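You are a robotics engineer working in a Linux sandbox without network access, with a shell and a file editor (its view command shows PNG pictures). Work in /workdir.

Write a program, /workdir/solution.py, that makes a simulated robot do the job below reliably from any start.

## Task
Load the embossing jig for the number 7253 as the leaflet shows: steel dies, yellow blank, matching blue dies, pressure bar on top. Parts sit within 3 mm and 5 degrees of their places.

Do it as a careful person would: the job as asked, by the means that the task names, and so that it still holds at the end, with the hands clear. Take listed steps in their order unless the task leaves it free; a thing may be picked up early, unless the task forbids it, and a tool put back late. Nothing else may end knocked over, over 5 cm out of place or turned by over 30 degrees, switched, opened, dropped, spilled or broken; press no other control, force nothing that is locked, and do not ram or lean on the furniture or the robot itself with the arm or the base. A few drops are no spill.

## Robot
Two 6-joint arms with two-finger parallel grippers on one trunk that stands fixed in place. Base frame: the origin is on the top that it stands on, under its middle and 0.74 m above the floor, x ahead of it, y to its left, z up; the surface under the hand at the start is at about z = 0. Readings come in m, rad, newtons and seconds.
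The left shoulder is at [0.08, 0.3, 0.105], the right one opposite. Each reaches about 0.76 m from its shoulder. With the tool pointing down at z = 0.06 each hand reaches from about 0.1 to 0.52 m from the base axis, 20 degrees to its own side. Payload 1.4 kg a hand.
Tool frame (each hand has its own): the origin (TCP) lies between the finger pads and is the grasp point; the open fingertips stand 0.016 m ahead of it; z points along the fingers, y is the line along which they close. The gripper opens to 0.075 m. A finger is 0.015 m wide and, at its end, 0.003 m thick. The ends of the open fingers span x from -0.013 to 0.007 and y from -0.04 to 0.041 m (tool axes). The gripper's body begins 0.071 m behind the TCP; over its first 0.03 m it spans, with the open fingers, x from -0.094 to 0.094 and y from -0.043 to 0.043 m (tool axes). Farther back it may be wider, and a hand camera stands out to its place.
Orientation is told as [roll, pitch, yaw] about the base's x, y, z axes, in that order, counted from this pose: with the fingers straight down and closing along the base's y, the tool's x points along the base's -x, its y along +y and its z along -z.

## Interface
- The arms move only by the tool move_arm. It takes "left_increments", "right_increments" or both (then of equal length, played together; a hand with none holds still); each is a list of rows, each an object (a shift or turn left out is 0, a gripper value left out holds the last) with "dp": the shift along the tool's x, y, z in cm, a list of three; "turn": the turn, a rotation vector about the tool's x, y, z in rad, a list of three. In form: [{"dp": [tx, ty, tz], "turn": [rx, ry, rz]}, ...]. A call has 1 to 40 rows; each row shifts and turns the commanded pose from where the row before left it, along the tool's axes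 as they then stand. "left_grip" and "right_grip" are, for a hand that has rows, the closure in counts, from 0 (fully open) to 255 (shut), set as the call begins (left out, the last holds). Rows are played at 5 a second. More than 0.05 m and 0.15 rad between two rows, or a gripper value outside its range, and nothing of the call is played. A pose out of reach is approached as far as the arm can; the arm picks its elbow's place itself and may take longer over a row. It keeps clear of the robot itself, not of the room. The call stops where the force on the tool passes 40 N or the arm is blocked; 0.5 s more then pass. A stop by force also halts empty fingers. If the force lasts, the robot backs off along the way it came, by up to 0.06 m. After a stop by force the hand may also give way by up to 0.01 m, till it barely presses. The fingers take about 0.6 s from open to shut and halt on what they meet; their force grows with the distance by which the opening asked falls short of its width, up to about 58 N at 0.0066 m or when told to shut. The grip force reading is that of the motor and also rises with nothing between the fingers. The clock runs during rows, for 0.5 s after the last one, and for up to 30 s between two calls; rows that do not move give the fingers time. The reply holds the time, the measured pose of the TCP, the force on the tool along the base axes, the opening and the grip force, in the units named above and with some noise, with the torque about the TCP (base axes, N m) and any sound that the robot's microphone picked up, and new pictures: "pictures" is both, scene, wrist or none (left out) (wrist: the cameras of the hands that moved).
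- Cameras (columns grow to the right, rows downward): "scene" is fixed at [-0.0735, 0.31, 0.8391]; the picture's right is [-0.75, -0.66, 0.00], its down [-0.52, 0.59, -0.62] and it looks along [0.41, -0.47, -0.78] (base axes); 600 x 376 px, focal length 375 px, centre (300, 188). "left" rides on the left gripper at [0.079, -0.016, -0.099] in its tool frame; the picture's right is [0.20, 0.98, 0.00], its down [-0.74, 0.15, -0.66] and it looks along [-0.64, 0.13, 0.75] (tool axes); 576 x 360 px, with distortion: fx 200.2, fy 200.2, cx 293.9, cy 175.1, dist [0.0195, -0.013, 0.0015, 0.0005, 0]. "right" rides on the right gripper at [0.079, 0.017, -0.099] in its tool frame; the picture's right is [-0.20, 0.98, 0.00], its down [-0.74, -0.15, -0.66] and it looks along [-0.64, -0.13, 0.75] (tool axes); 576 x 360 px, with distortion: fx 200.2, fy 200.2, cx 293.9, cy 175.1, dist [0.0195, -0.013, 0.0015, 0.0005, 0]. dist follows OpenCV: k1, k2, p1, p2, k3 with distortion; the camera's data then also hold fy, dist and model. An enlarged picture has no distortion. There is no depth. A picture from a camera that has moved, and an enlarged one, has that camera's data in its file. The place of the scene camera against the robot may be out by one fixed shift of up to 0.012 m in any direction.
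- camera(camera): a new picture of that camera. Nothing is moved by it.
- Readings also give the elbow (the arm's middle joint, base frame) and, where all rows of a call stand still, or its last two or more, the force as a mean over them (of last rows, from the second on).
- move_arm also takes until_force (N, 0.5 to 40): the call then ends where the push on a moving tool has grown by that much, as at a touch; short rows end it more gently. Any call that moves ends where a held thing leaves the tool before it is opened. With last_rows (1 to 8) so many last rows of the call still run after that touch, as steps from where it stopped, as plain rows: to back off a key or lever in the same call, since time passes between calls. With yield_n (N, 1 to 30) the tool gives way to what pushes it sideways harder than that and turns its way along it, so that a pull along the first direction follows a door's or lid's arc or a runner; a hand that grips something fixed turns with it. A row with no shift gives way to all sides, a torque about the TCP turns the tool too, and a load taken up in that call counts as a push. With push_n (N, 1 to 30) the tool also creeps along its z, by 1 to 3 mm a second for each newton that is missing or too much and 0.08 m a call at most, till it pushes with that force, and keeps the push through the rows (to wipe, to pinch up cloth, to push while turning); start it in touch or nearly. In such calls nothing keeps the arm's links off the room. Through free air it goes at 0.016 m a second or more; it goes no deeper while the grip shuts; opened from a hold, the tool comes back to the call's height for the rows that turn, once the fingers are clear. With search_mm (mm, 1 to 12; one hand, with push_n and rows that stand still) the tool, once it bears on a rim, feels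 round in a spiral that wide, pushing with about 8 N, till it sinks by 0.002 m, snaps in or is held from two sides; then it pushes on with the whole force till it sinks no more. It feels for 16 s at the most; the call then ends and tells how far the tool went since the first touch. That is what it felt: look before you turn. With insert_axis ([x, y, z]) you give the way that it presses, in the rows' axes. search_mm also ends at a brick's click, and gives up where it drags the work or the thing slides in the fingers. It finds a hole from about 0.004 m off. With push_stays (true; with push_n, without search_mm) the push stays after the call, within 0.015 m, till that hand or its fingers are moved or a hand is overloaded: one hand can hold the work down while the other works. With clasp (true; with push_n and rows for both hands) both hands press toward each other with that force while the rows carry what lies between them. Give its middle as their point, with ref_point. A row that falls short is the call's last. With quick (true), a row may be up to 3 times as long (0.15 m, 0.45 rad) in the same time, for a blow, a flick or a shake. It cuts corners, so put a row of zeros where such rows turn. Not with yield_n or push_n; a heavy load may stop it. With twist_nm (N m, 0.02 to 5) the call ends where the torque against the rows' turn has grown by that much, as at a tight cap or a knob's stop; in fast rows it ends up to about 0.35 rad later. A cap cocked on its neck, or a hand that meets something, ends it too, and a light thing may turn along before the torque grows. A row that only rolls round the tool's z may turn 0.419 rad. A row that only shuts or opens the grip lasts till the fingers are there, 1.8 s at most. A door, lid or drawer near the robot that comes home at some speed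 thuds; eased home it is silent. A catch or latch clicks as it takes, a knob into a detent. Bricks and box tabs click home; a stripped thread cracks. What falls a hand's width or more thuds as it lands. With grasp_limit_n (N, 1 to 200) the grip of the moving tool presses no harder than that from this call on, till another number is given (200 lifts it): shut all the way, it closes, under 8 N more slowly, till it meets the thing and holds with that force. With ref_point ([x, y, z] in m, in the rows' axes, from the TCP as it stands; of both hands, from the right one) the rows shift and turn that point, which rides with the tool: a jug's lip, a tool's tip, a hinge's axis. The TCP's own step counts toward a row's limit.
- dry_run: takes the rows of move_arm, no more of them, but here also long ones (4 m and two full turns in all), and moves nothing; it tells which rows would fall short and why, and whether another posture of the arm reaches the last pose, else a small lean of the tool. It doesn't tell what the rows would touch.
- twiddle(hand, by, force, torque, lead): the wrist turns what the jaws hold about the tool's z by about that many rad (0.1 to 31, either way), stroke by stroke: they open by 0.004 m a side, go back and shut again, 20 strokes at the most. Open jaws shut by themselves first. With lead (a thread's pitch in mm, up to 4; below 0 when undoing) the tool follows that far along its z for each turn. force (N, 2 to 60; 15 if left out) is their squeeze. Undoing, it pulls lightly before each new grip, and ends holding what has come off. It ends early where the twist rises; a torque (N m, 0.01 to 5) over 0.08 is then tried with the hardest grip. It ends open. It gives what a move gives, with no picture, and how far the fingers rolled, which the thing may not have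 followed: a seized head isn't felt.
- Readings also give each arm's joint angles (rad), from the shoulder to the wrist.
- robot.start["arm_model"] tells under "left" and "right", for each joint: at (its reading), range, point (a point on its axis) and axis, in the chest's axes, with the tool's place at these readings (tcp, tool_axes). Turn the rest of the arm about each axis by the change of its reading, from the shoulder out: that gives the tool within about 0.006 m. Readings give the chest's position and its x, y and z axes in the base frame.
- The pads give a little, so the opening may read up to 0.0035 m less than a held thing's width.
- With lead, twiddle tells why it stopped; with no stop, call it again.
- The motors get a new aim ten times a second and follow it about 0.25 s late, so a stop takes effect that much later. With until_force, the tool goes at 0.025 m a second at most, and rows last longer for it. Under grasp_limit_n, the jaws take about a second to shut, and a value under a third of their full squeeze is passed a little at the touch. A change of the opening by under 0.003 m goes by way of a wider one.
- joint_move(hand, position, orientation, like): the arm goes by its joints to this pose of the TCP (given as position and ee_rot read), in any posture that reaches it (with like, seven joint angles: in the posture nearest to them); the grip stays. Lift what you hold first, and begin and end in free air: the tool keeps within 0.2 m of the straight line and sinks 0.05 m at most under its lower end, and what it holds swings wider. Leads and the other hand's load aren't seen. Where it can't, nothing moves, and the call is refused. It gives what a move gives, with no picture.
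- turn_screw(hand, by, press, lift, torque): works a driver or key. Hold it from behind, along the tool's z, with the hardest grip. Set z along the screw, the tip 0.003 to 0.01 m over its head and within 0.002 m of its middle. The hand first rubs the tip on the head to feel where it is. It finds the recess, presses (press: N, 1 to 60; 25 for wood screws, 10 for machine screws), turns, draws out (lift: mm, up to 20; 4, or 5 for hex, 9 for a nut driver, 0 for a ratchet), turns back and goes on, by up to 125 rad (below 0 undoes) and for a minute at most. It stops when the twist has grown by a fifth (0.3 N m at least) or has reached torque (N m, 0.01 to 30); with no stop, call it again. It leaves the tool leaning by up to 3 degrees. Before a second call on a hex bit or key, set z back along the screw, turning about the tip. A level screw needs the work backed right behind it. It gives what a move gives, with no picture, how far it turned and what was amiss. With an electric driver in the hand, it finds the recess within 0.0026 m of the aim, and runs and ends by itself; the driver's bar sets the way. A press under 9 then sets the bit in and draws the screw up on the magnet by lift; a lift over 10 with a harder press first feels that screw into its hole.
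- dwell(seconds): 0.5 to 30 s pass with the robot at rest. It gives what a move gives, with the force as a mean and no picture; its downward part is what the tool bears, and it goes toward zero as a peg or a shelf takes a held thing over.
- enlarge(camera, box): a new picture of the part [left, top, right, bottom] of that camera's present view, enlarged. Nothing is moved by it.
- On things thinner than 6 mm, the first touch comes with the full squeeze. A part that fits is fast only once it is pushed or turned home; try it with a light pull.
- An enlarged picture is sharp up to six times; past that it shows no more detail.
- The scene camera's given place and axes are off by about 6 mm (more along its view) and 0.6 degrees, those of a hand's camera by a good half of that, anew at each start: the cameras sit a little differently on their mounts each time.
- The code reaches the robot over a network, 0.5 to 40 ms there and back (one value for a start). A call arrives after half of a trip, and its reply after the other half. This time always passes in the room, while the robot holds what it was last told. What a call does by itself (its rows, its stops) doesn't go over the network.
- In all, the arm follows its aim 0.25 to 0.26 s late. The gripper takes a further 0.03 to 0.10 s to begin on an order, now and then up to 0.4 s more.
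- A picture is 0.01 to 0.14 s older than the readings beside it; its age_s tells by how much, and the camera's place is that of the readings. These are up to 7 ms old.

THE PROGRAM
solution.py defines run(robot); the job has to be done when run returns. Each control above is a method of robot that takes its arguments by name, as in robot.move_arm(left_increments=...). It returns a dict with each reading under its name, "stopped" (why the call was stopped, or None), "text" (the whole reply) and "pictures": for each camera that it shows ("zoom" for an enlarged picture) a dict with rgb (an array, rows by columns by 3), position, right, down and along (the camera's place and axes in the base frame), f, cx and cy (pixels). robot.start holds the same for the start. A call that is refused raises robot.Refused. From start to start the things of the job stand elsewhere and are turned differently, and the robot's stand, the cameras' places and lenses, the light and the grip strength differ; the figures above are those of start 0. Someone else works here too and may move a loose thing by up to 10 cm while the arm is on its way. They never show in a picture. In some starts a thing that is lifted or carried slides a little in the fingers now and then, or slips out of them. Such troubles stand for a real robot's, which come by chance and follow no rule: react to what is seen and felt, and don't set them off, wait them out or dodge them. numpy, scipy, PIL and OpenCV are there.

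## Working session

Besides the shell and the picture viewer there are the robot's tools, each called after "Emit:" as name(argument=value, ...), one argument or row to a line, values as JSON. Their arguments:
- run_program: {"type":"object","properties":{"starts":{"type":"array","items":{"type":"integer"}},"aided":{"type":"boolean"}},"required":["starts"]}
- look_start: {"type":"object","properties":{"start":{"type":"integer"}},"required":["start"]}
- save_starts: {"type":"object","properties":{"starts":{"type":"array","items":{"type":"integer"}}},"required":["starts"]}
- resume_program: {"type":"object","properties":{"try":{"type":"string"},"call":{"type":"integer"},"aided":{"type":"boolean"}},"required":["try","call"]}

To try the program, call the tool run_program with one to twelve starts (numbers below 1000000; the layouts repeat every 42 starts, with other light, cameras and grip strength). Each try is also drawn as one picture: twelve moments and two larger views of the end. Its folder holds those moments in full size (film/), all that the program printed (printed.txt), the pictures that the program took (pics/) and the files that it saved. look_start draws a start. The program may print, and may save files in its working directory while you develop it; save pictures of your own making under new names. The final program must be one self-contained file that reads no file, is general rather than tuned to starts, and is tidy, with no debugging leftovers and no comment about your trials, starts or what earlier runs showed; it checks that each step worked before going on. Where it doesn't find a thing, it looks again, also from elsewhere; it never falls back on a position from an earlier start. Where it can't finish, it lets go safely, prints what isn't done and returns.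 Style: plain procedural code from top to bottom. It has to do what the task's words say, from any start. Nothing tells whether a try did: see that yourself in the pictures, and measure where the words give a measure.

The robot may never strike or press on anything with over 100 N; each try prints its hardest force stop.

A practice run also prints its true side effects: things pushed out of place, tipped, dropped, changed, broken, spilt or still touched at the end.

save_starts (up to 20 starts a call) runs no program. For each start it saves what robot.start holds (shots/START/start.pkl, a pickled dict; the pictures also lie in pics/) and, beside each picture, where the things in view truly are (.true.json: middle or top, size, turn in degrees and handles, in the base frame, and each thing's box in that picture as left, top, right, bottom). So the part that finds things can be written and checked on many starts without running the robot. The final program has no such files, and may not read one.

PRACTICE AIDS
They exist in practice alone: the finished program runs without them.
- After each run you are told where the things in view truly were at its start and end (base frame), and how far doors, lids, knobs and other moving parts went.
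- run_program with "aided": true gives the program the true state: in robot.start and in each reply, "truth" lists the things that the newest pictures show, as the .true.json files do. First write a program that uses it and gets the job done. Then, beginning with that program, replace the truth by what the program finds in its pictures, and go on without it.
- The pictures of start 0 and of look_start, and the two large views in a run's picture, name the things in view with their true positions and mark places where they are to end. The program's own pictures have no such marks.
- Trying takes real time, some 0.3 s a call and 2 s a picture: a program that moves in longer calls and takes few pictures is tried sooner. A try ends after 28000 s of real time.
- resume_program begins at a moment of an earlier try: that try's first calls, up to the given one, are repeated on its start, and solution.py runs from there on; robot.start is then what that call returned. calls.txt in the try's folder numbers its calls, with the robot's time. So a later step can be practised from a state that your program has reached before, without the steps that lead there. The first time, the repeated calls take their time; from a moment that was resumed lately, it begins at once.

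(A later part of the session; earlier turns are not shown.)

```bash
cd /workdir/dev; ls; ls src; cat src/a_geometry.py src/b_vision.py
```

```text
build.sh
dbg.py
e1.py
e2.py
e3.py
e4.py
e5.py
ed.py
fit0.py
kin.py
ld.py
log010.pkl
mont.py
o1.png
o2.png
opt.py
show.py
sol.py
src
src_v1
t1.py
t10.py
t11.py
t2.py
t3.py
t3b.py
t4.py
t5.py
t6.py
t7.py
t8.py
t9.py
u1.py
u10.py
u2.py
u3.py
u4.py
u5.py
u6.py
u7.py
u8.py
u9.py
util.py
v1.py
v2.py
v3.py
v4.py
v5.py
a_geometry.py
b_vision.py
c_motion.py
d_plan.py
e_job.py
f_run.py
"""Loads the embossing jig: steel dies, yellow blank, blue dies, pressure bar.

The hand cameras find the things and measure their poses by fitting edge models to the pictures. Each part is
picked up, turned or handed over by way of the table where the arms need that, steered over its pins by sight
and lowered. Lengths are in metres, angles in radians, poses are 4 x 4 matrices in the base frame.
"""
from functools import lru_cache
from itertools import product
from types import SimpleNamespace

import cv2
import numpy as np
from scipy.spatial.transform import Rotation

# ---------------------------------------------------------------- the things
# A thing's frame has its origin under its middle. A part's x runs across it and its y along it, toward the top
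# of the digit. The jig's x runs along it and its y away from the yellow stripe.

NUMBER, DIES = '7253', ('steel', 'blue')
ORDER = ['steel ' + d for d in NUMBER] + ['blank'] + ['blue ' + d for d in NUMBER] + ['bar']
SIZE = {'jig': (0.29, 0.1, 0.016), 'steel': (0.032, 0.068, 0.014), 'blue': (0.032, 0.068, 0.014),
        'blank': (0.045, 0.22, 0.001), 'bar': (0.018, 0.26, 0.014)}
COLOUR = {'jig': 'green', 'steel': 'grey', 'blue': 'blue', 'blank': 'yellow', 'bar': 'red'}
SEAT = {'steel': 0.016, 'blank': 0.032, 'blue': 0.033, 'bar': 0.047}
FEET, BATTEN, RELIEF, PIN_TOP, POST_TOP = 0.005, 0.018, 0.002, 0.045, 0.066
# Holes as (y, radius); pins and posts as (x, y, radius, radius of the tip, top).
HOLES = {'steel': [(0.026, 0.00325), (-0.026, 0.00235)], 'blue': [(0.026, 0.00325), (-0.026, 0.00235)],
         'bar': [(0.117, 0.0055), (-0.117, 0.0055)]}
PINS = [(x, y, radius, tip, PIN_TOP) for x in (-0.075, -0.025, 0.025, 0.075)
        for y, radius, tip in ((0.026, 0.0027, 0.0017), (-0.026, 0.00175, 0.001))]
PINS += [(x, 0.0, 0.00465, 0.0032, POST_TOP) for x in (-0.117, 0.117)]
# Outlines of the digits, anticlockwise, in tenths of a millimetre.
DIGITS = {
    '7': """102,149 -102,149 -102,100 45,100 2,33 -32,-29 -53,-94 -58,-149 3,-149 7,-103 18,-57 30,-25 52,21
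            102,102""",
    '2': """-57,138 -73,127 -87,111 -97,88 -100,69 -44,65 -35,86 -24,99 -7,105 10,105 23,101 34,91 39,78 39,55
            32,38 23,26 3,6 -51,-38 -90,-84 -104,-109 -104,-149 103,-149 103,-104 -33,-104 -19,-79 9,-54 62,-11
            86,19 94,34 98,51 97,87 89,109 81,120 65,134 49,142 20,150 -25,148""",
    '5': """-88,149 -98,-16 -42,-16 -33,-7 -18,1 -9,3 15,1 30,-7 39,-18 46,-38 46,-57 38,-82 26,-94 10,-101
            -11,-102 -32,-95 -41,-86 -50,-68 -106,-73 -101,-95 -93,-110 -76,-128 -47,-143 -17,-150 13,-150
            43,-142 71,-127 88,-109 98,-92 105,-69 106,-28 98,1 85,21 73,32 54,43 26,50 -4,49 -41,34 -36,106
            89,106 89,149""",
    '3': """12,150 -24,147 -56,137 -84,113 -93,98 -99,69 -45,65 -37,86 -25,97 -10,103 3,103 23,98 31,90 38,74
            36,49 22,33 8,27 -31,24 -31,-21 7,-21 32,-31 44,-48 45,-69 39,-86 23,-99 -5,-103 -30,-94 -42,-80
            -48,-63 -105,-67 -102,-85 -93,-106 -84,-119 -63,-136 -37,-146 -19,-150 29,-148 59,-139 76,-128
            89,-115 103,-80 104,-59 101,-41 88,-19 76,-9 44,5 76,23 87,36 96,63 96,83 84,115 67,132 45,143"""}
DIGITS = {d: np.array([p.split(',') for p in text.split()], float) / 1e4 for d, text in DIGITS.items()}

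# ---------------------------------------------------------------- the arms
# Joints: turn of the base, shoulder, elbow, wrist pitch, wrist side tilt, roll.

HANDS = ('left', 'right')
SIDE = {'left': 1, 'right': -1}
BASE = {hand: np.array([0.06, 0.3 * SIDE[hand], 0.105]) for hand in HANDS}
SHOULDER, UPPER_ARM, FOREARM, KINK, WRIST = 0.02, 0.264, np.hypot(0.245, 0.06), np.arctan2(0.06, 0.245), 0.074
TOOL = np.array([0.044, 0.0, 0.1663])
LIMITS = np.array([[-2.58, 2.58], [-1.536, 2.059], [KINK + 0.15, 3.054], [-1.536, 1.536], [-1.535, 1.535],
                   [-2.059, 2.059]])
DOWN = np.diag([-1.0, 1.0, -1.0])
FRICTION = np.radians([0.08, 0.42, 0.45, 0.17, 0.14, 0.15])
OPEN = 0.075


def rotation(vector):
    return cv2.Rodrigues(np.asarray(vector, float).reshape(3, 1))[0]


def turn_of(matrix):
    return Rotation.from_matrix(matrix[:3, :3]).as_rotvec()


def rx(angle):
    return rotation([angle, 0, 0])


def ry(angle):
    return rotation([0, angle, 0])


def rz(angle):
    return rotation([0, 0, angle])


def pose(axes=np.eye(3), place=(0, 0, 0)):
    result = np.eye(4)
    result[:3, :3], result[:3, 3] = axes, place
    return result


def inverse(frame):
    return pose(frame[:3, :3].T, -frame[:3, :3].T @ frame[:3, 3])


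def apply(frame, points):
    return np.asarray(points, float) @ frame[:3, :3].T + frame[:3, 3]


def raised(frame, height):
    return pose(frame[:3, :3], frame[:3, 3] + [0, 0, height])


def yaw_of(frame):
    return np.arctan2(frame[1, 0], frame[0, 0])


def tilt_of(frame):
    return np.arccos(np.clip(frame[2, 2], -1, 1))


def lying(x, y, z, yaw):
    return pose(rz(yaw), [x, y, z])


def wrap(angle):
    return (angle + np.pi) % (2 * np.pi) - np.pi


def unit(vectors):
    return vectors / (np.linalg.norm(vectors, axis=-1, keepdims=True) + 1e-12)


def ramp(value, zero, one):
    return np.clip((value - zero) / (one - zero), 0, 1)


def kind_of(name):
    return name.split()[0]


def corners(name, margin=0.0):
    width, length, height = SIZE[kind_of(name)]
    return np.array(list(product((-width / 2 - margin, width / 2 + margin),
                                 (-length / 2 - margin, length / 2 + margin), (0, height))))


def slots(name):
    """The poses in the jig's frame that are right for a part."""
    kind = kind_of(name)
    if kind in DIES:
        return [lying(0.05 * (NUMBER.index(name[-1]) - 1.5), 0, SEAT[kind], 0)]
    return [lying(0, -0.0004 if kind == 'blank' else 0, SEAT[kind], yaw) for yaw in (np.pi / 2, -np.pi / 2)]


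def forward(hand, joints):
    base, shoulder, elbow, wrist, side, roll = joints
    forearm, pitch = shoulder + elbow - KINK, shoulder + elbow + wrist - np.pi
    out = SHOULDER + UPPER_ARM * np.sin(shoulder) + FOREARM * np.sin(forearm) - WRIST * np.sin(pitch)
    up = UPPER_ARM * np.cos(shoulder) + FOREARM * np.cos(forearm) - WRIST * np.cos(pitch)
    axes = rz(base) @ ry(pitch) @ rx(side) @ rz(roll) @ DOWN
    return pose(axes, BASE[hand] + [out * np.cos(base), out * np.sin(base), up] + axes @ TOOL)


def joints_for(hand, tool):
    """The joints for a tool pose; beyond its reach the arm is stretched toward it."""
    wrist = tool[:3, 3] - tool[:3, :3] @ TOOL - BASE[hand]
    base = np.arctan2(wrist[1], wrist[0])
    axes = rz(-base) @ tool[:3, :3] @ DOWN
    side, pitch = -np.arcsin(np.clip(axes[1, 2], -1, 1)), np.arctan2(axes[0, 2], axes[2, 2])
    out, up = np.hypot(wrist[0], wrist[1]) - SHOULDER + WRIST * np.sin(pitch), wrist[2] + WRIST * np.cos(pitch)
    bend = np.arccos(np.clip((out ** 2 + up ** 2 - UPPER_ARM ** 2 - FOREARM ** 2) / (2 * UPPER_ARM * FOREARM), -1, 1))
    shoulder = np.arctan2(out, up) - np.arctan2(FOREARM * np.sin(bend), UPPER_ARM + FOREARM * np.cos(bend))
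    return np.array([base, shoulder, bend + KINK, np.pi + pitch - shoulder - bend - KINK, side,
                     np.arctan2(axes[1, 0], axes[1, 1])])


# ---------------------------------------------------------------- pictures

def picture_pose(picture):
    u, _, vt = np.linalg.svd(np.array([picture['right'], picture['down'], picture['along']], float).T)
    return pose(u @ vt, picture['position'])


def make_view(picture, camera_pose, cast):
    """A picture with its camera and a map for each colour; the table sets the white balance, kept in cast."""
    rgb = picture['rgb'].astype(np.float32)
    log = np.log(cv2.GaussianBlur(rgb, (0, 0), 0.7) + 6)
    u, v, light = log[..., 0] - log[..., 1], log[..., 2] - log[..., 1], log.mean(2)
    wood = (u > 0.15) & (u < 0.6) & (v < -0.15) & (v > -0.65) & (log[..., 1] > 3.6)
    if wood.mean() > 0.3:
        cast[:] = np.clip([np.median(u[wood]) - 0.33, np.median(v[wood]) + 0.38], -0.1, 0.1)
    u, v = u - cast[0], v - cast[1]
    light = light - (np.median(light[wood]) if wood.mean() > 0.08 else np.log(100))
    neutral = ramp(np.maximum(abs(u - 0.02), abs(v + 0.03)), 0.22, 0.13)
    maps = {'green': ramp(-u - v, 0.1, 0.24) * ramp(u, 0.14, 0.02) * ramp(v, -0.7, -0.55),
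            'yellow': ramp(v, -0.6, -0.85) * ramp(u, 0.5, 0.38) * ramp(light, -0.35, -0.1),
            'red': ramp(u + 0.85 * v, 0.18, 0.4) * ramp(u, 0.3, 0.45),
            'blue': ramp(v - u, 0.25, 0.55),
            'grey': neutral * ramp(light, 0.5, 0.25),
            'white': neutral * ramp(light, 0.15, 0.45),
            'table': ramp(u, 0.14, 0.22) * ramp(v, -0.14, -0.24) * ramp(v, -0.8, -0.65) * ramp(u + 0.85 * v, 0.3, 0.18)}
    return SimpleNamespace(rgb=rgb, maps={name: m.astype(np.float32) for name, m in maps.items()}, pose=camera_pose,
                           f=picture['f'], centre=np.array([picture['cx'], picture['cy']]),
                           clear=np.ones(rgb.shape[:2], np.float32))


def project(view, points):
    local = (np.asarray(points) - view.pose[:3, 3]) @ view.pose[:3, :3]
    return view.f * local[..., :2] / np.maximum(local[..., 2:], 1e-3) + view.centre


def sample(image, pixels):
    at = np.clip(pixels - 0.5, -1e4, 1e4).astype(np.float32)
    return cv2.remap(image, at[..., 0], at[..., 1], cv2.INTER_LINEAR)


def cover(view, points):
    """Marks what a convex body hides in the picture."""
    local = (points - view.pose[:3, 3]) @ view.pose[:3, :3]
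    pixels = np.clip(project(view, points[local[:, 2] > 0.005]), -2e4, 2e4).astype(np.int32)
    if len(pixels) > 2:
        cv2.fillConvexPoly(view.clear, cv2.convexHull(pixels), 0)


def cover_hand(view, tool, opening):
    sections = [(0.0165, -0.009, 0.0075, 0.0045), (-0.005, -0.016, 0.010, 0.008), (-0.052, -0.04, 0.015, 0.026),
                (-0.078, -0.09, 0.015, 0.026)]
    for side, pair in product((-1, 1), zip(sections, sections[1:])):
        cover(view, apply(tool, [(x, side * (opening / 2 + y), z) for z, back, front, thick in pair
                                 for x in (back, front) for y in (0, thick)]))
    cover(view, apply(tool, list(product((-0.09, 0.02), (-0.05, 0.05), (-0.073, -0.16)))))


# ---------------------------------------------------------------- edge models and their fit

def trace(polygon, z, step, trim=0.0):
    """Points along an anticlockwise polygon, with their outward normals."""
    points, normals = [], []
    for a, b in zip(polygon, np.roll(polygon, -1, 0)):
        length, along = np.linalg.norm(b - a) - 2 * trim, unit(b - a)
        count = max(1, round(length / step))
        for s in trim + (np.arange(count) + 0.5) / count * length:
            points.append([*(a + along * s), z])
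            normals.append([along[1], -along[0], 0])
    return np.array(points), np.array(normals)


def rectangle(width, length):
    return np.array([(-1, -1), (1, -1), (1, 1), (-1, 1)]) * [width / 2, length / 2]


@lru_cache(None)
def outlines(name):
    kind = kind_of(name)
    width, length, height = SIZE[kind]
    lines = {'top': trace(rectangle(width, length), height, 0.002 if kind in DIES else 0.003, 0.004)}
    if kind == 'jig':
        lines['stripe'] = trace(rectangle(0.2, 0.006) + [0, -0.045], height, 0.003, 0.001)
    if kind in HOLES:
        ring = np.array([[np.cos(a), np.sin(a), 0] for a in np.arange(20) * np.pi / 10])
        lines['holes'] = (np.vstack([[0, y, height] + radius * ring for y, radius in HOLES[kind]]),
                          np.vstack([-ring, -ring]))
    if kind == 'steel':
        lines['digit'] = trace(DIGITS[name[-1]], height + RELIEF, 0.0015)
    if kind == 'blue':
        points, normals = trace(DIGITS[name[-1]], height, 0.0015, 0.0002)
        lines['digit'] = (points + 0.00095 * normals, -normals)
    return lines


def edges(name, eye, pinned=False):
    """What a thing shows to an eye in its frame: (points, tangents, normals away from the colour, colour, rule)."""
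    kind, lines = kind_of(name), outlines(name)
    colour, rounding = COLOUR[kind], 0.0012 if kind == 'jig' else 0.0

    def flat(points, normals, shade, rule):
        return points, np.cross([0, 0, 1], normals), normals, shade, rule

    points, normals = lines['top']
    near, tangents = ((eye - points) * normals).sum(1) > 0, np.cross([0, 0, 1], normals)
    rim = points - rounding * (normals + [0, 0, 1])
    rim[near, 2] = 0.6 * rounding
    out = unit(np.cross(tangents, rim - eye))
    out *= np.sign((out * (normals + np.outer(np.where(near, -1, 1), [0, 0, 1]))).sum(1))[:, None]
    rim += rounding * out
    found = [(rim[part], tangents[part], out[part], colour, rule) for part, rule in ((~near, 'rim'), (near, 'foot'))]
    if kind != 'blank':
        found.append(flat((points - 0.3 * rounding * (normals + [0, 0, 1]))[near], normals[near], colour, 'crease'))
    if kind == 'jig':
        found.append(flat(*lines['stripe'], 'yellow', 'rim'))
    if kind in HOLES and not pinned:
        found.append(flat(*lines['holes'], colour, 'hole'))
    if kind == 'blue':
        found.append(flat(*lines['digit'], colour, 'hole'))
    if kind == 'steel':
        points, normals = lines['digit']
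        far = ((eye - points) * normals).sum(1) < 0.1 * eye[2]
        found.append(flat(points[far], normals[far], 'white', 'rim'))
    return found


def hidden(points, eye, name, frame):
    """Which points a part at this frame hides from the eye."""
    box = corners(name, 0.0015)
    start, end = apply(inverse(frame), points), apply(inverse(frame), eye)
    times = (np.array([box.min(0), box.max(0) + [0, 0, 0.001]])[:, None] - start) / (end - start + 1e-9)
    return np.maximum(times.min(0).max(1), 0) < np.minimum(times.max(0).min(1), 1)


def seek(view, pixels, normals, colour, rule, reach):
    """How far along its normal each edge lies in the picture, and how sure that is."""
    steps = np.arange(-np.ceil(reach) - 4, np.ceil(reach) + 4.01, 0.5)
    at = pixels[:, None] + normals[:, None] * steps[None, :, None]
    rgb, member = sample(view.rgb, at), sample(view.maps[colour], at)
    inner, outer, light = member[:, 3:-13], member[:, 13:-3], rgb.mean(2) + 8
    slope, drop = np.linalg.norm(rgb[:, 9:-7] - rgb[:, 7:-9], axis=2), np.log(light[:, 4:-12] / light[:, 12:-4])
    if rule == 'hole':
        likely = np.maximum(inner, ramp(drop, 0.5, 1) * 0.6) * ramp(drop, 0.05, 0.3)
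    elif rule == 'crease':
        likely = inner * ramp(abs(drop), 0.03, 0.2)
    elif (colour, rule) == ('grey', 'foot'):
        likely = ramp(-drop, 0.05, 0.3) * (1 - outer)
    else:
        likely = inner * (1 - outer)
    if reach < 3.5 and rule in ('rim', 'foot'):
        likely = np.maximum(likely, 0.4)
    steps, contrast = steps[8:-8], slope / (light[:, 8:-8] + 20)
    peak = np.zeros(slope.shape, bool)
    peak[:, 1:-1] = (slope[:, 1:-1] >= slope[:, :-2]) & (slope[:, 1:-1] > slope[:, 2:]) & (contrast[:, 1:-1] > 0.03)
    score = peak * likely * np.sqrt(np.minimum(contrast, 0.5)) * np.exp(-0.7 * (steps / reach) ** 2)
    row, best = np.arange(len(score)), np.clip(score.argmax(1), 2, len(steps) - 3)
    hump = np.stack([slope[row, best + d] for d in range(-2, 3)], 1)
    hump = np.maximum(hump - 0.5 * hump[:, 2:3], 0) + 1e-9
    sure = (score[row, best] > 0) * likely[row, best] * ramp(contrast[row, best], 0.02, 0.12)
    return steps[best] + 0.5 * hump @ np.arange(-2, 3) / hump.sum(1), sure


def visible(view, points, screens):
    seen = sample(view.clear, project(view, points)[None])[0] > 0.99
    for name, frame in screens.items():
        if name != 'jig' and seen.any():
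            seen &= ~hidden(points, view.pose[:3, 3], name, frame)
    return seen


def slopes_at(view, points, across, frame):
    """How far points of a thing move along these directions of the picture as it is shifted and turned."""
    local = (points - view.pose[:3, 3]) @ view.pose[:3, :3]
    shift = np.c_[across, -(across * local[:, :2]).sum(1) / local[:, 2]] * view.f / local[:, 2:] @ view.pose[:3, :3].T
    return np.c_[shift, np.cross(points - frame[:3, 3], shift)]


def pin_rows(view, frame, reach, screens):
    """Rows like those of the edges, for the bright tops of the jig's pins and posts."""
    eye, rows = apply(inverse(frame), view.pose[:3, 3]), [np.zeros((0, 9))]
    for x, y, radius, tip, top in PINS:
        centre, slant = apply(frame, [[x, y, top]]), (eye[:2] - [x, y]) / (eye[2] - top)
        scale, step = view.f / np.linalg.norm(centre - view.pose[:3, 3]), radius / 6
        if np.linalg.norm(slant) > 1.8 or radius * scale < 2.5 or not visible(view, centre, screens)[0]:
            continue
        span, cell = min(max(reach / scale, 0.0015), 0.012), ground((0, 0), (12 * step,) * 2, step, 0)[..., :2]
        shaft = np.min([np.linalg.norm(cell - slant * depth, axis=2) for depth in np.arange(1, 8) * radius], 0) - radius
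        cap = np.linalg.norm(cell, axis=2) - tip
        ring = (np.minimum(shaft, cap) > step) & (cap < 5 * step) & (cell @ unit(slant) < tip)
        grid = apply(frame, ground((x, y), (span + 12 * step,) * 2, step, top))
        match = cv2.matchTemplate(np.log(sample(view.rgb, project(view, grid)).min(2) + 20),
                                  np.float32((cap < 0) / (cap < 0).sum() - ring / ring.sum()), cv2.TM_CCORR)
        grid = grid[12:-12, 12:-12]
        score = match * np.exp(-0.3 * (np.linalg.norm(grid - centre, axis=2) / span) ** 2)
        peak = np.maximum(score - 0.9 * score.max(), 0) + 1e-9
        offset = project(view, np.tensordot(peak, grid, 2) / peak.sum()) - project(view, centre[0])
        loose = max(1, 0.0012 * scale / reach)
        rows.append(np.c_[slopes_at(view, centre[[0, 0]], np.eye(2), frame) / loose / 2, offset / loose / 2,
                          [ramp(match.max(), 0.1, 0.35)] * 2, [20, 20]])
    return np.vstack(rows)


def edge_rows(view, name, frame, reach, riders, screens):
    """For each visible edge point: how a motion of the thing shifts it in the picture, its offset, its weight."""
    pieces = {name: frame, **{part: frame @ seat for part, seat in riders.items()}}
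    rows = [pin_rows(view, frame, reach, {**pieces, **screens}) if name == 'jig' else np.zeros((0, 9))]
    for piece, where in pieces.items():
        others = {other: there for other, there in {**pieces, **screens}.items() if other != piece}
        for points, tangents, normals, colour, rule in edges(piece, apply(inverse(where), view.pose[:3, 3]), piece != name):
            seen = visible(view, apply(where, points), others) if len(points) else []
            if not any(seen):
                continue
            world, axes = apply(where, points[seen]), where[:3, :3].T
            pixels = project(view, world)
            along = unit(project(view, world + 1e-4 * tangents[seen] @ axes) - pixels)
            across = np.c_[along[:, 1], -along[:, 0]]
            across *= np.sign(((project(view, world + 1e-4 * normals[seen] @ axes) - pixels) * across).sum(1))[:, None]
            rows.append(np.c_[slopes_at(view, world, across, frame), np.transpose(seek(view, pixels, across, colour, rule, reach)),
                              np.full(len(world), 0.5 if rule == 'foot' or (rule, piece) == ('crease', 'jig') else 1)])
    return np.vstack(rows)


def fit(views, name, guess, spread, doubt, riders={}, screens={}):
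    """The pose near the guess at which a thing's edges lie on those in the pictures.

    spread is how far it may be shifted along and turned about the guess's axes, doubt how far its edges may be.
    riders are parts that sit on the thing (in its frame), screens are parts that may hide it.
    """
    frame, axes = guess.copy(), np.kron(np.eye(2), guess[:3, :3])
    prior = axes @ np.diag(1 / np.square(spread)) @ axes.T
    scales = [view.f / np.linalg.norm(view.pose[:3, 3] - guess[:3, 3]) for view in views]
    for level in doubt * 0.65 ** np.arange(int(np.log(doubt * max(scales) / 2) / np.log(1 / 0.65)) + 3):
        reaches = [np.clip(level * scale, 2, 40) for scale in scales]
        blocks = [edge_rows(view, name, frame, reach, riders, screens) for view, reach in zip(views, reaches)]
        rows, reach = np.vstack(blocks), np.repeat(reaches, [len(block) for block in blocks])
        if len(rows) < 30:
            return SimpleNamespace(pose=guess, quality=0.0)
        slopes, offsets, sure, worth = rows[:, :6], *rows[:, 6:].T
        done, step = np.r_[frame[:3, 3] - guess[:3, 3], turn_of(frame[:3, :3] @ guess[:3, :3].T)], np.zeros(6)
        for width in (0.6, 0.4, 0.3, 0.2, 0.2):
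            weight = sure * worth / (1 + ((offsets - slopes @ step) / (width * reach)) ** 2) ** 2 * 4 / reach ** 2
            information = slopes.T @ (slopes * weight[:, None])
            step = np.linalg.solve(information + prior, slopes.T @ (weight * offsets) - prior @ done)
        frame = pose(rotation(step[3:]) @ frame[:3, :3], frame[:3, 3] + step[:3])
    good = (sure > 0.2) & (abs(offsets - slopes @ step) < 1)
    return SimpleNamespace(pose=frame, quality=np.average(good, weights=np.minimum(worth, 8)), count=good.sum(),
                           error=np.linalg.inv(information + np.eye(6)))


# ---------------------------------------------------------------- finding things in a picture

def ground(centre, half, step, z):
    """A grid of points on a level plane; its rows run along y and its columns along x."""
    x, y = (c + np.arange(-round(h / step), round(h / step) + 1) * step for c, h in zip(centre, half))
    return np.dstack([*np.meshgrid(x, y), np.full((len(y), len(x)), z)])


def disc(diameter):
    return cv2.getStructuringElement(cv2.MORPH_ELLIPSE, (diameter | 1,) * 2)


def overhead(view, image, grid):
    """An image of the view as it lies on the grid, without what is hidden or seen too flat."""
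    rays = grid - view.pose[:3, 3]
    steep = -rays[..., 2] > 0.3 * np.linalg.norm(rays, axis=2)
    return sample(image * view.clear, project(view, grid)) * steep


def long_guesses(view, name, z):
    """Poses of the patches that have the colour and the size of the jig, the blank or the bar."""
    grid = ground((0.4, 0), (0.6, 1.0), 0.002, z + SIZE[name][2] / 2)
    patch = (overhead(view, view.maps[COLOUR[name]], grid) > 0.5).astype(np.uint8)
    patch = cv2.morphologyEx(patch, cv2.MORPH_CLOSE, disc(9))
    guesses, (short, long) = [], sorted(SIZE[name][:2])
    for contour in cv2.findContours(patch, cv2.RETR_EXTERNAL, cv2.CHAIN_APPROX_SIMPLE)[0]:
        (x, y), (a, b), angle = cv2.minAreaRect(grid[contour[:, 0, 1], contour[:, 0, 0], :2].astype(np.float32))
        if 0.8 < max(a, b) / long < 1.3 and 0.7 * short < min(a, b) < 1.25 * short + 0.025:
            yaw = np.radians(angle) + (0 if (a > b) == (name == 'jig') else np.pi / 2)
            guesses += [lying(x, y, z, yaw + flip) for flip in ((0, np.pi) if name == 'jig' else (0,))]
    return guesses


def long_match(view, name, guess):
    """The guess, shifted and turned a little so that the thing's top covers most of its colour."""
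    width, length, height = SIZE[name]
    grid, ranked = ground((0, 0), (width / 2 + 0.04, length / 2 + 0.04), 0.002, height), []
    for turn in np.arange(-0.12, 0.13, 0.03):
        frame = guess @ pose(rz(turn))
        votes = overhead(view, view.maps[COLOUR[name]] - view.maps['table'], apply(frame, grid)).astype(np.float32)
        score = cv2.blur(votes, (round(width / 0.002) | 1, round(length / 0.002) | 1), borderType=cv2.BORDER_CONSTANT)
        score = score - 0.3 * np.linalg.norm(grid[..., :2], axis=2) - 0.02 * abs(turn)
        ranked.append((score.max(), frame @ pose(place=grid.reshape(-1, 3)[score.argmax()] * [1, 1, 0])))
    return max(ranked, key=lambda entry: entry[0])[1]


def turned_patch(polygon, degrees, step, half):
    """A picture, 2 * half + 1 pixels wide, of a polygon turned about its middle."""
    points = polygon @ rz(np.radians(degrees))[:2, :2].T / step + half
    return cv2.fillPoly(np.zeros((2 * half + 1,) * 2, np.float32), [np.round(points * 16).astype(np.int32)], 1.0, shift=4)


def die_spots(view, kind):
    """Places within the arms' reach where a patch of a die's size and colour lies on the bare table."""
    grid, maps = ground((0.42, 0), (0.42, 1.05), 0.003, 0.012), view.maps
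    shade = np.minimum(maps['grey'] + maps['white'], 1) if kind == 'steel' else maps['blue']
    body, table, score = overhead(view, shade, grid), overhead(view, maps['table'], grid), 0
    for degrees in range(0, 180, 15):
        top, gap, wide = (turned_patch(rectangle(0.026 + more, 0.06 + more), degrees, 0.003, 20)
                          for more in (0, 0.024, 0.04))
        around = cv2.filter2D(table, -1, (wide - gap) / (wide - gap).sum())
        score = np.maximum(score, cv2.filter2D(body, -1, top / top.sum()) * ramp(around, 0.5, 0.85))
    score *= np.min([np.linalg.norm(grid[..., :2] - base[:2], axis=2) for base in BASE.values()], 0) < 0.8
    score, spots = score * (score >= cv2.dilate(score, disc(13))), []
    while score.max() > 0.35 and len(spots) < 6:
        spots.append(grid.reshape(-1, 3)[score.argmax()] * [1, 1, 0])
        score *= np.linalg.norm(grid - spots[-1], axis=2) > 0.04
    return spots


@lru_cache(None)
def die_pattern(name, degrees):
    """A die's top at 1 mm a pixel: how bright the body, the digit and the surroundings are, and where it is."""
    top, digit, mask = (turned_patch(polygon, degrees, 0.001, 40)
                        for polygon in (rectangle(0.031, 0.067), DIGITS[name[-1]], rectangle(0.044, 0.08)))
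    pattern = top - digit * (2 if kind_of(name) == 'steel' else 1.5)
    pattern = cv2.GaussianBlur(pattern, (0, 0), 1.0)
    pattern = (pattern - pattern[mask > 0].mean()) * mask
    return pattern / np.linalg.norm(pattern)


def die_guess(view, kind, spot):
    """The name and pose of the die that matches the picture best around a spot."""
    grid = ground(spot[:2], (0.07, 0.07), 0.001, spot[2] + 0.015)
    body = overhead(view, view.maps[COLOUR[kind]], grid)
    if kind == 'steel':
        face = body - overhead(view, view.maps['white'], grid)
    else:
        blue = overhead(view, view.rgb[..., 2], grid)
        top = np.percentile(blue[body > 0.5], 70) if (body > 0.5).any() else 255
        face = body * ramp(blue, 0.4 * top + 1, 0.9 * top + 2)
    ranked = []
    for digit, degrees in product(NUMBER, range(0, 360, 8)):
        match = cv2.matchTemplate(face.astype(np.float32), die_pattern(f'{kind} {digit}', degrees), cv2.TM_CCORR)
        _, score, _, (column, row) = cv2.minMaxLoc(match)
        ranked.append((score, digit, degrees, *grid[row + 40, column + 40, :2]))
    _, digit, degrees, x, y = max(ranked)
    return f'{kind} {digit}', lying(x, y, spot[2], np.radians(degrees))


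def read_digit(view, kind, frame):
    """(agreement, name, pose) of the digit that a die at this pose shows, upright or upside down."""
    grid, readings = ground((0, 0), (0.013, 0.018), 0.0005, 0.0155 if kind == 'steel' else 0.014), []
    for digit, flip in product(NUMBER, (0, np.pi)):
        turned = frame @ pose(rz(flip))
        pixels = project(view, apply(turned, grid))
        seen = sample(view.clear, pixels) > 0.99
        shape = cv2.fillPoly(np.zeros(grid.shape[:2], np.float32),
                             [np.round((DIGITS[digit] + [0.013, 0.018]) * 2000).astype(np.int32)], 1.0)
        if kind == 'blue':
            shape = -cv2.dilate(shape, disc(5))
        light, shape = sample(view.rgb[..., 2], pixels)[seen], cv2.GaussianBlur(shape, (0, 0), 1.5)[seen]
        agreement = unit(light - light.mean()) @ unit(shape - shape.mean()) if seen.mean() > 0.6 else 0.0
        readings.append((agreement, f'{kind} {digit}', turned))
    return max(readings, key=lambda reading: reading[0])


def fingertip(view, point):
    """The direction, in the camera's axes, of a fingertip that shows against the table near this point."""
    size = int(0.016 * view.f / np.linalg.norm(point - view.pose[:3, 3]))
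    left, top = np.maximum(project(view, point) - size, 0).astype(int)
    window = np.s_[top:top + 2 * size, left:left + 2 * size]
    table, warmth = view.maps['table'][window] > 0.5, view.rgb[window][..., 0] - view.rgb[window][..., 2]
    if table.mean() < 0.4:
        return None
    cool = cv2.resize(warmth, None, fx=4, fy=4, interpolation=cv2.INTER_CUBIC) < 0.55 * np.median(warmth[table])
    labels = cv2.connectedComponents(cool.astype(np.uint8))[1]
    rows, columns = np.nonzero(labels == 1 + np.bincount(labels[-1], minlength=2)[1:].argmax())
    millimetre = size / 4
    widths = [np.sum(rows == rows.min(initial=10000) + int(depth * millimetre)) / millimetre for depth in (1, 4, 7)]
    if not (1.5 < widths[0] < 4 and 3 < widths[1] < 8 and 5 < widths[2] < 12):
        return None
    pixel = [left + (columns[rows < rows.min() + 1.3 * millimetre].mean() + 0.5) / 4, top + rows.min() / 4]
    return unit(np.r_[(pixel - view.centre) / view.f, 1])
```

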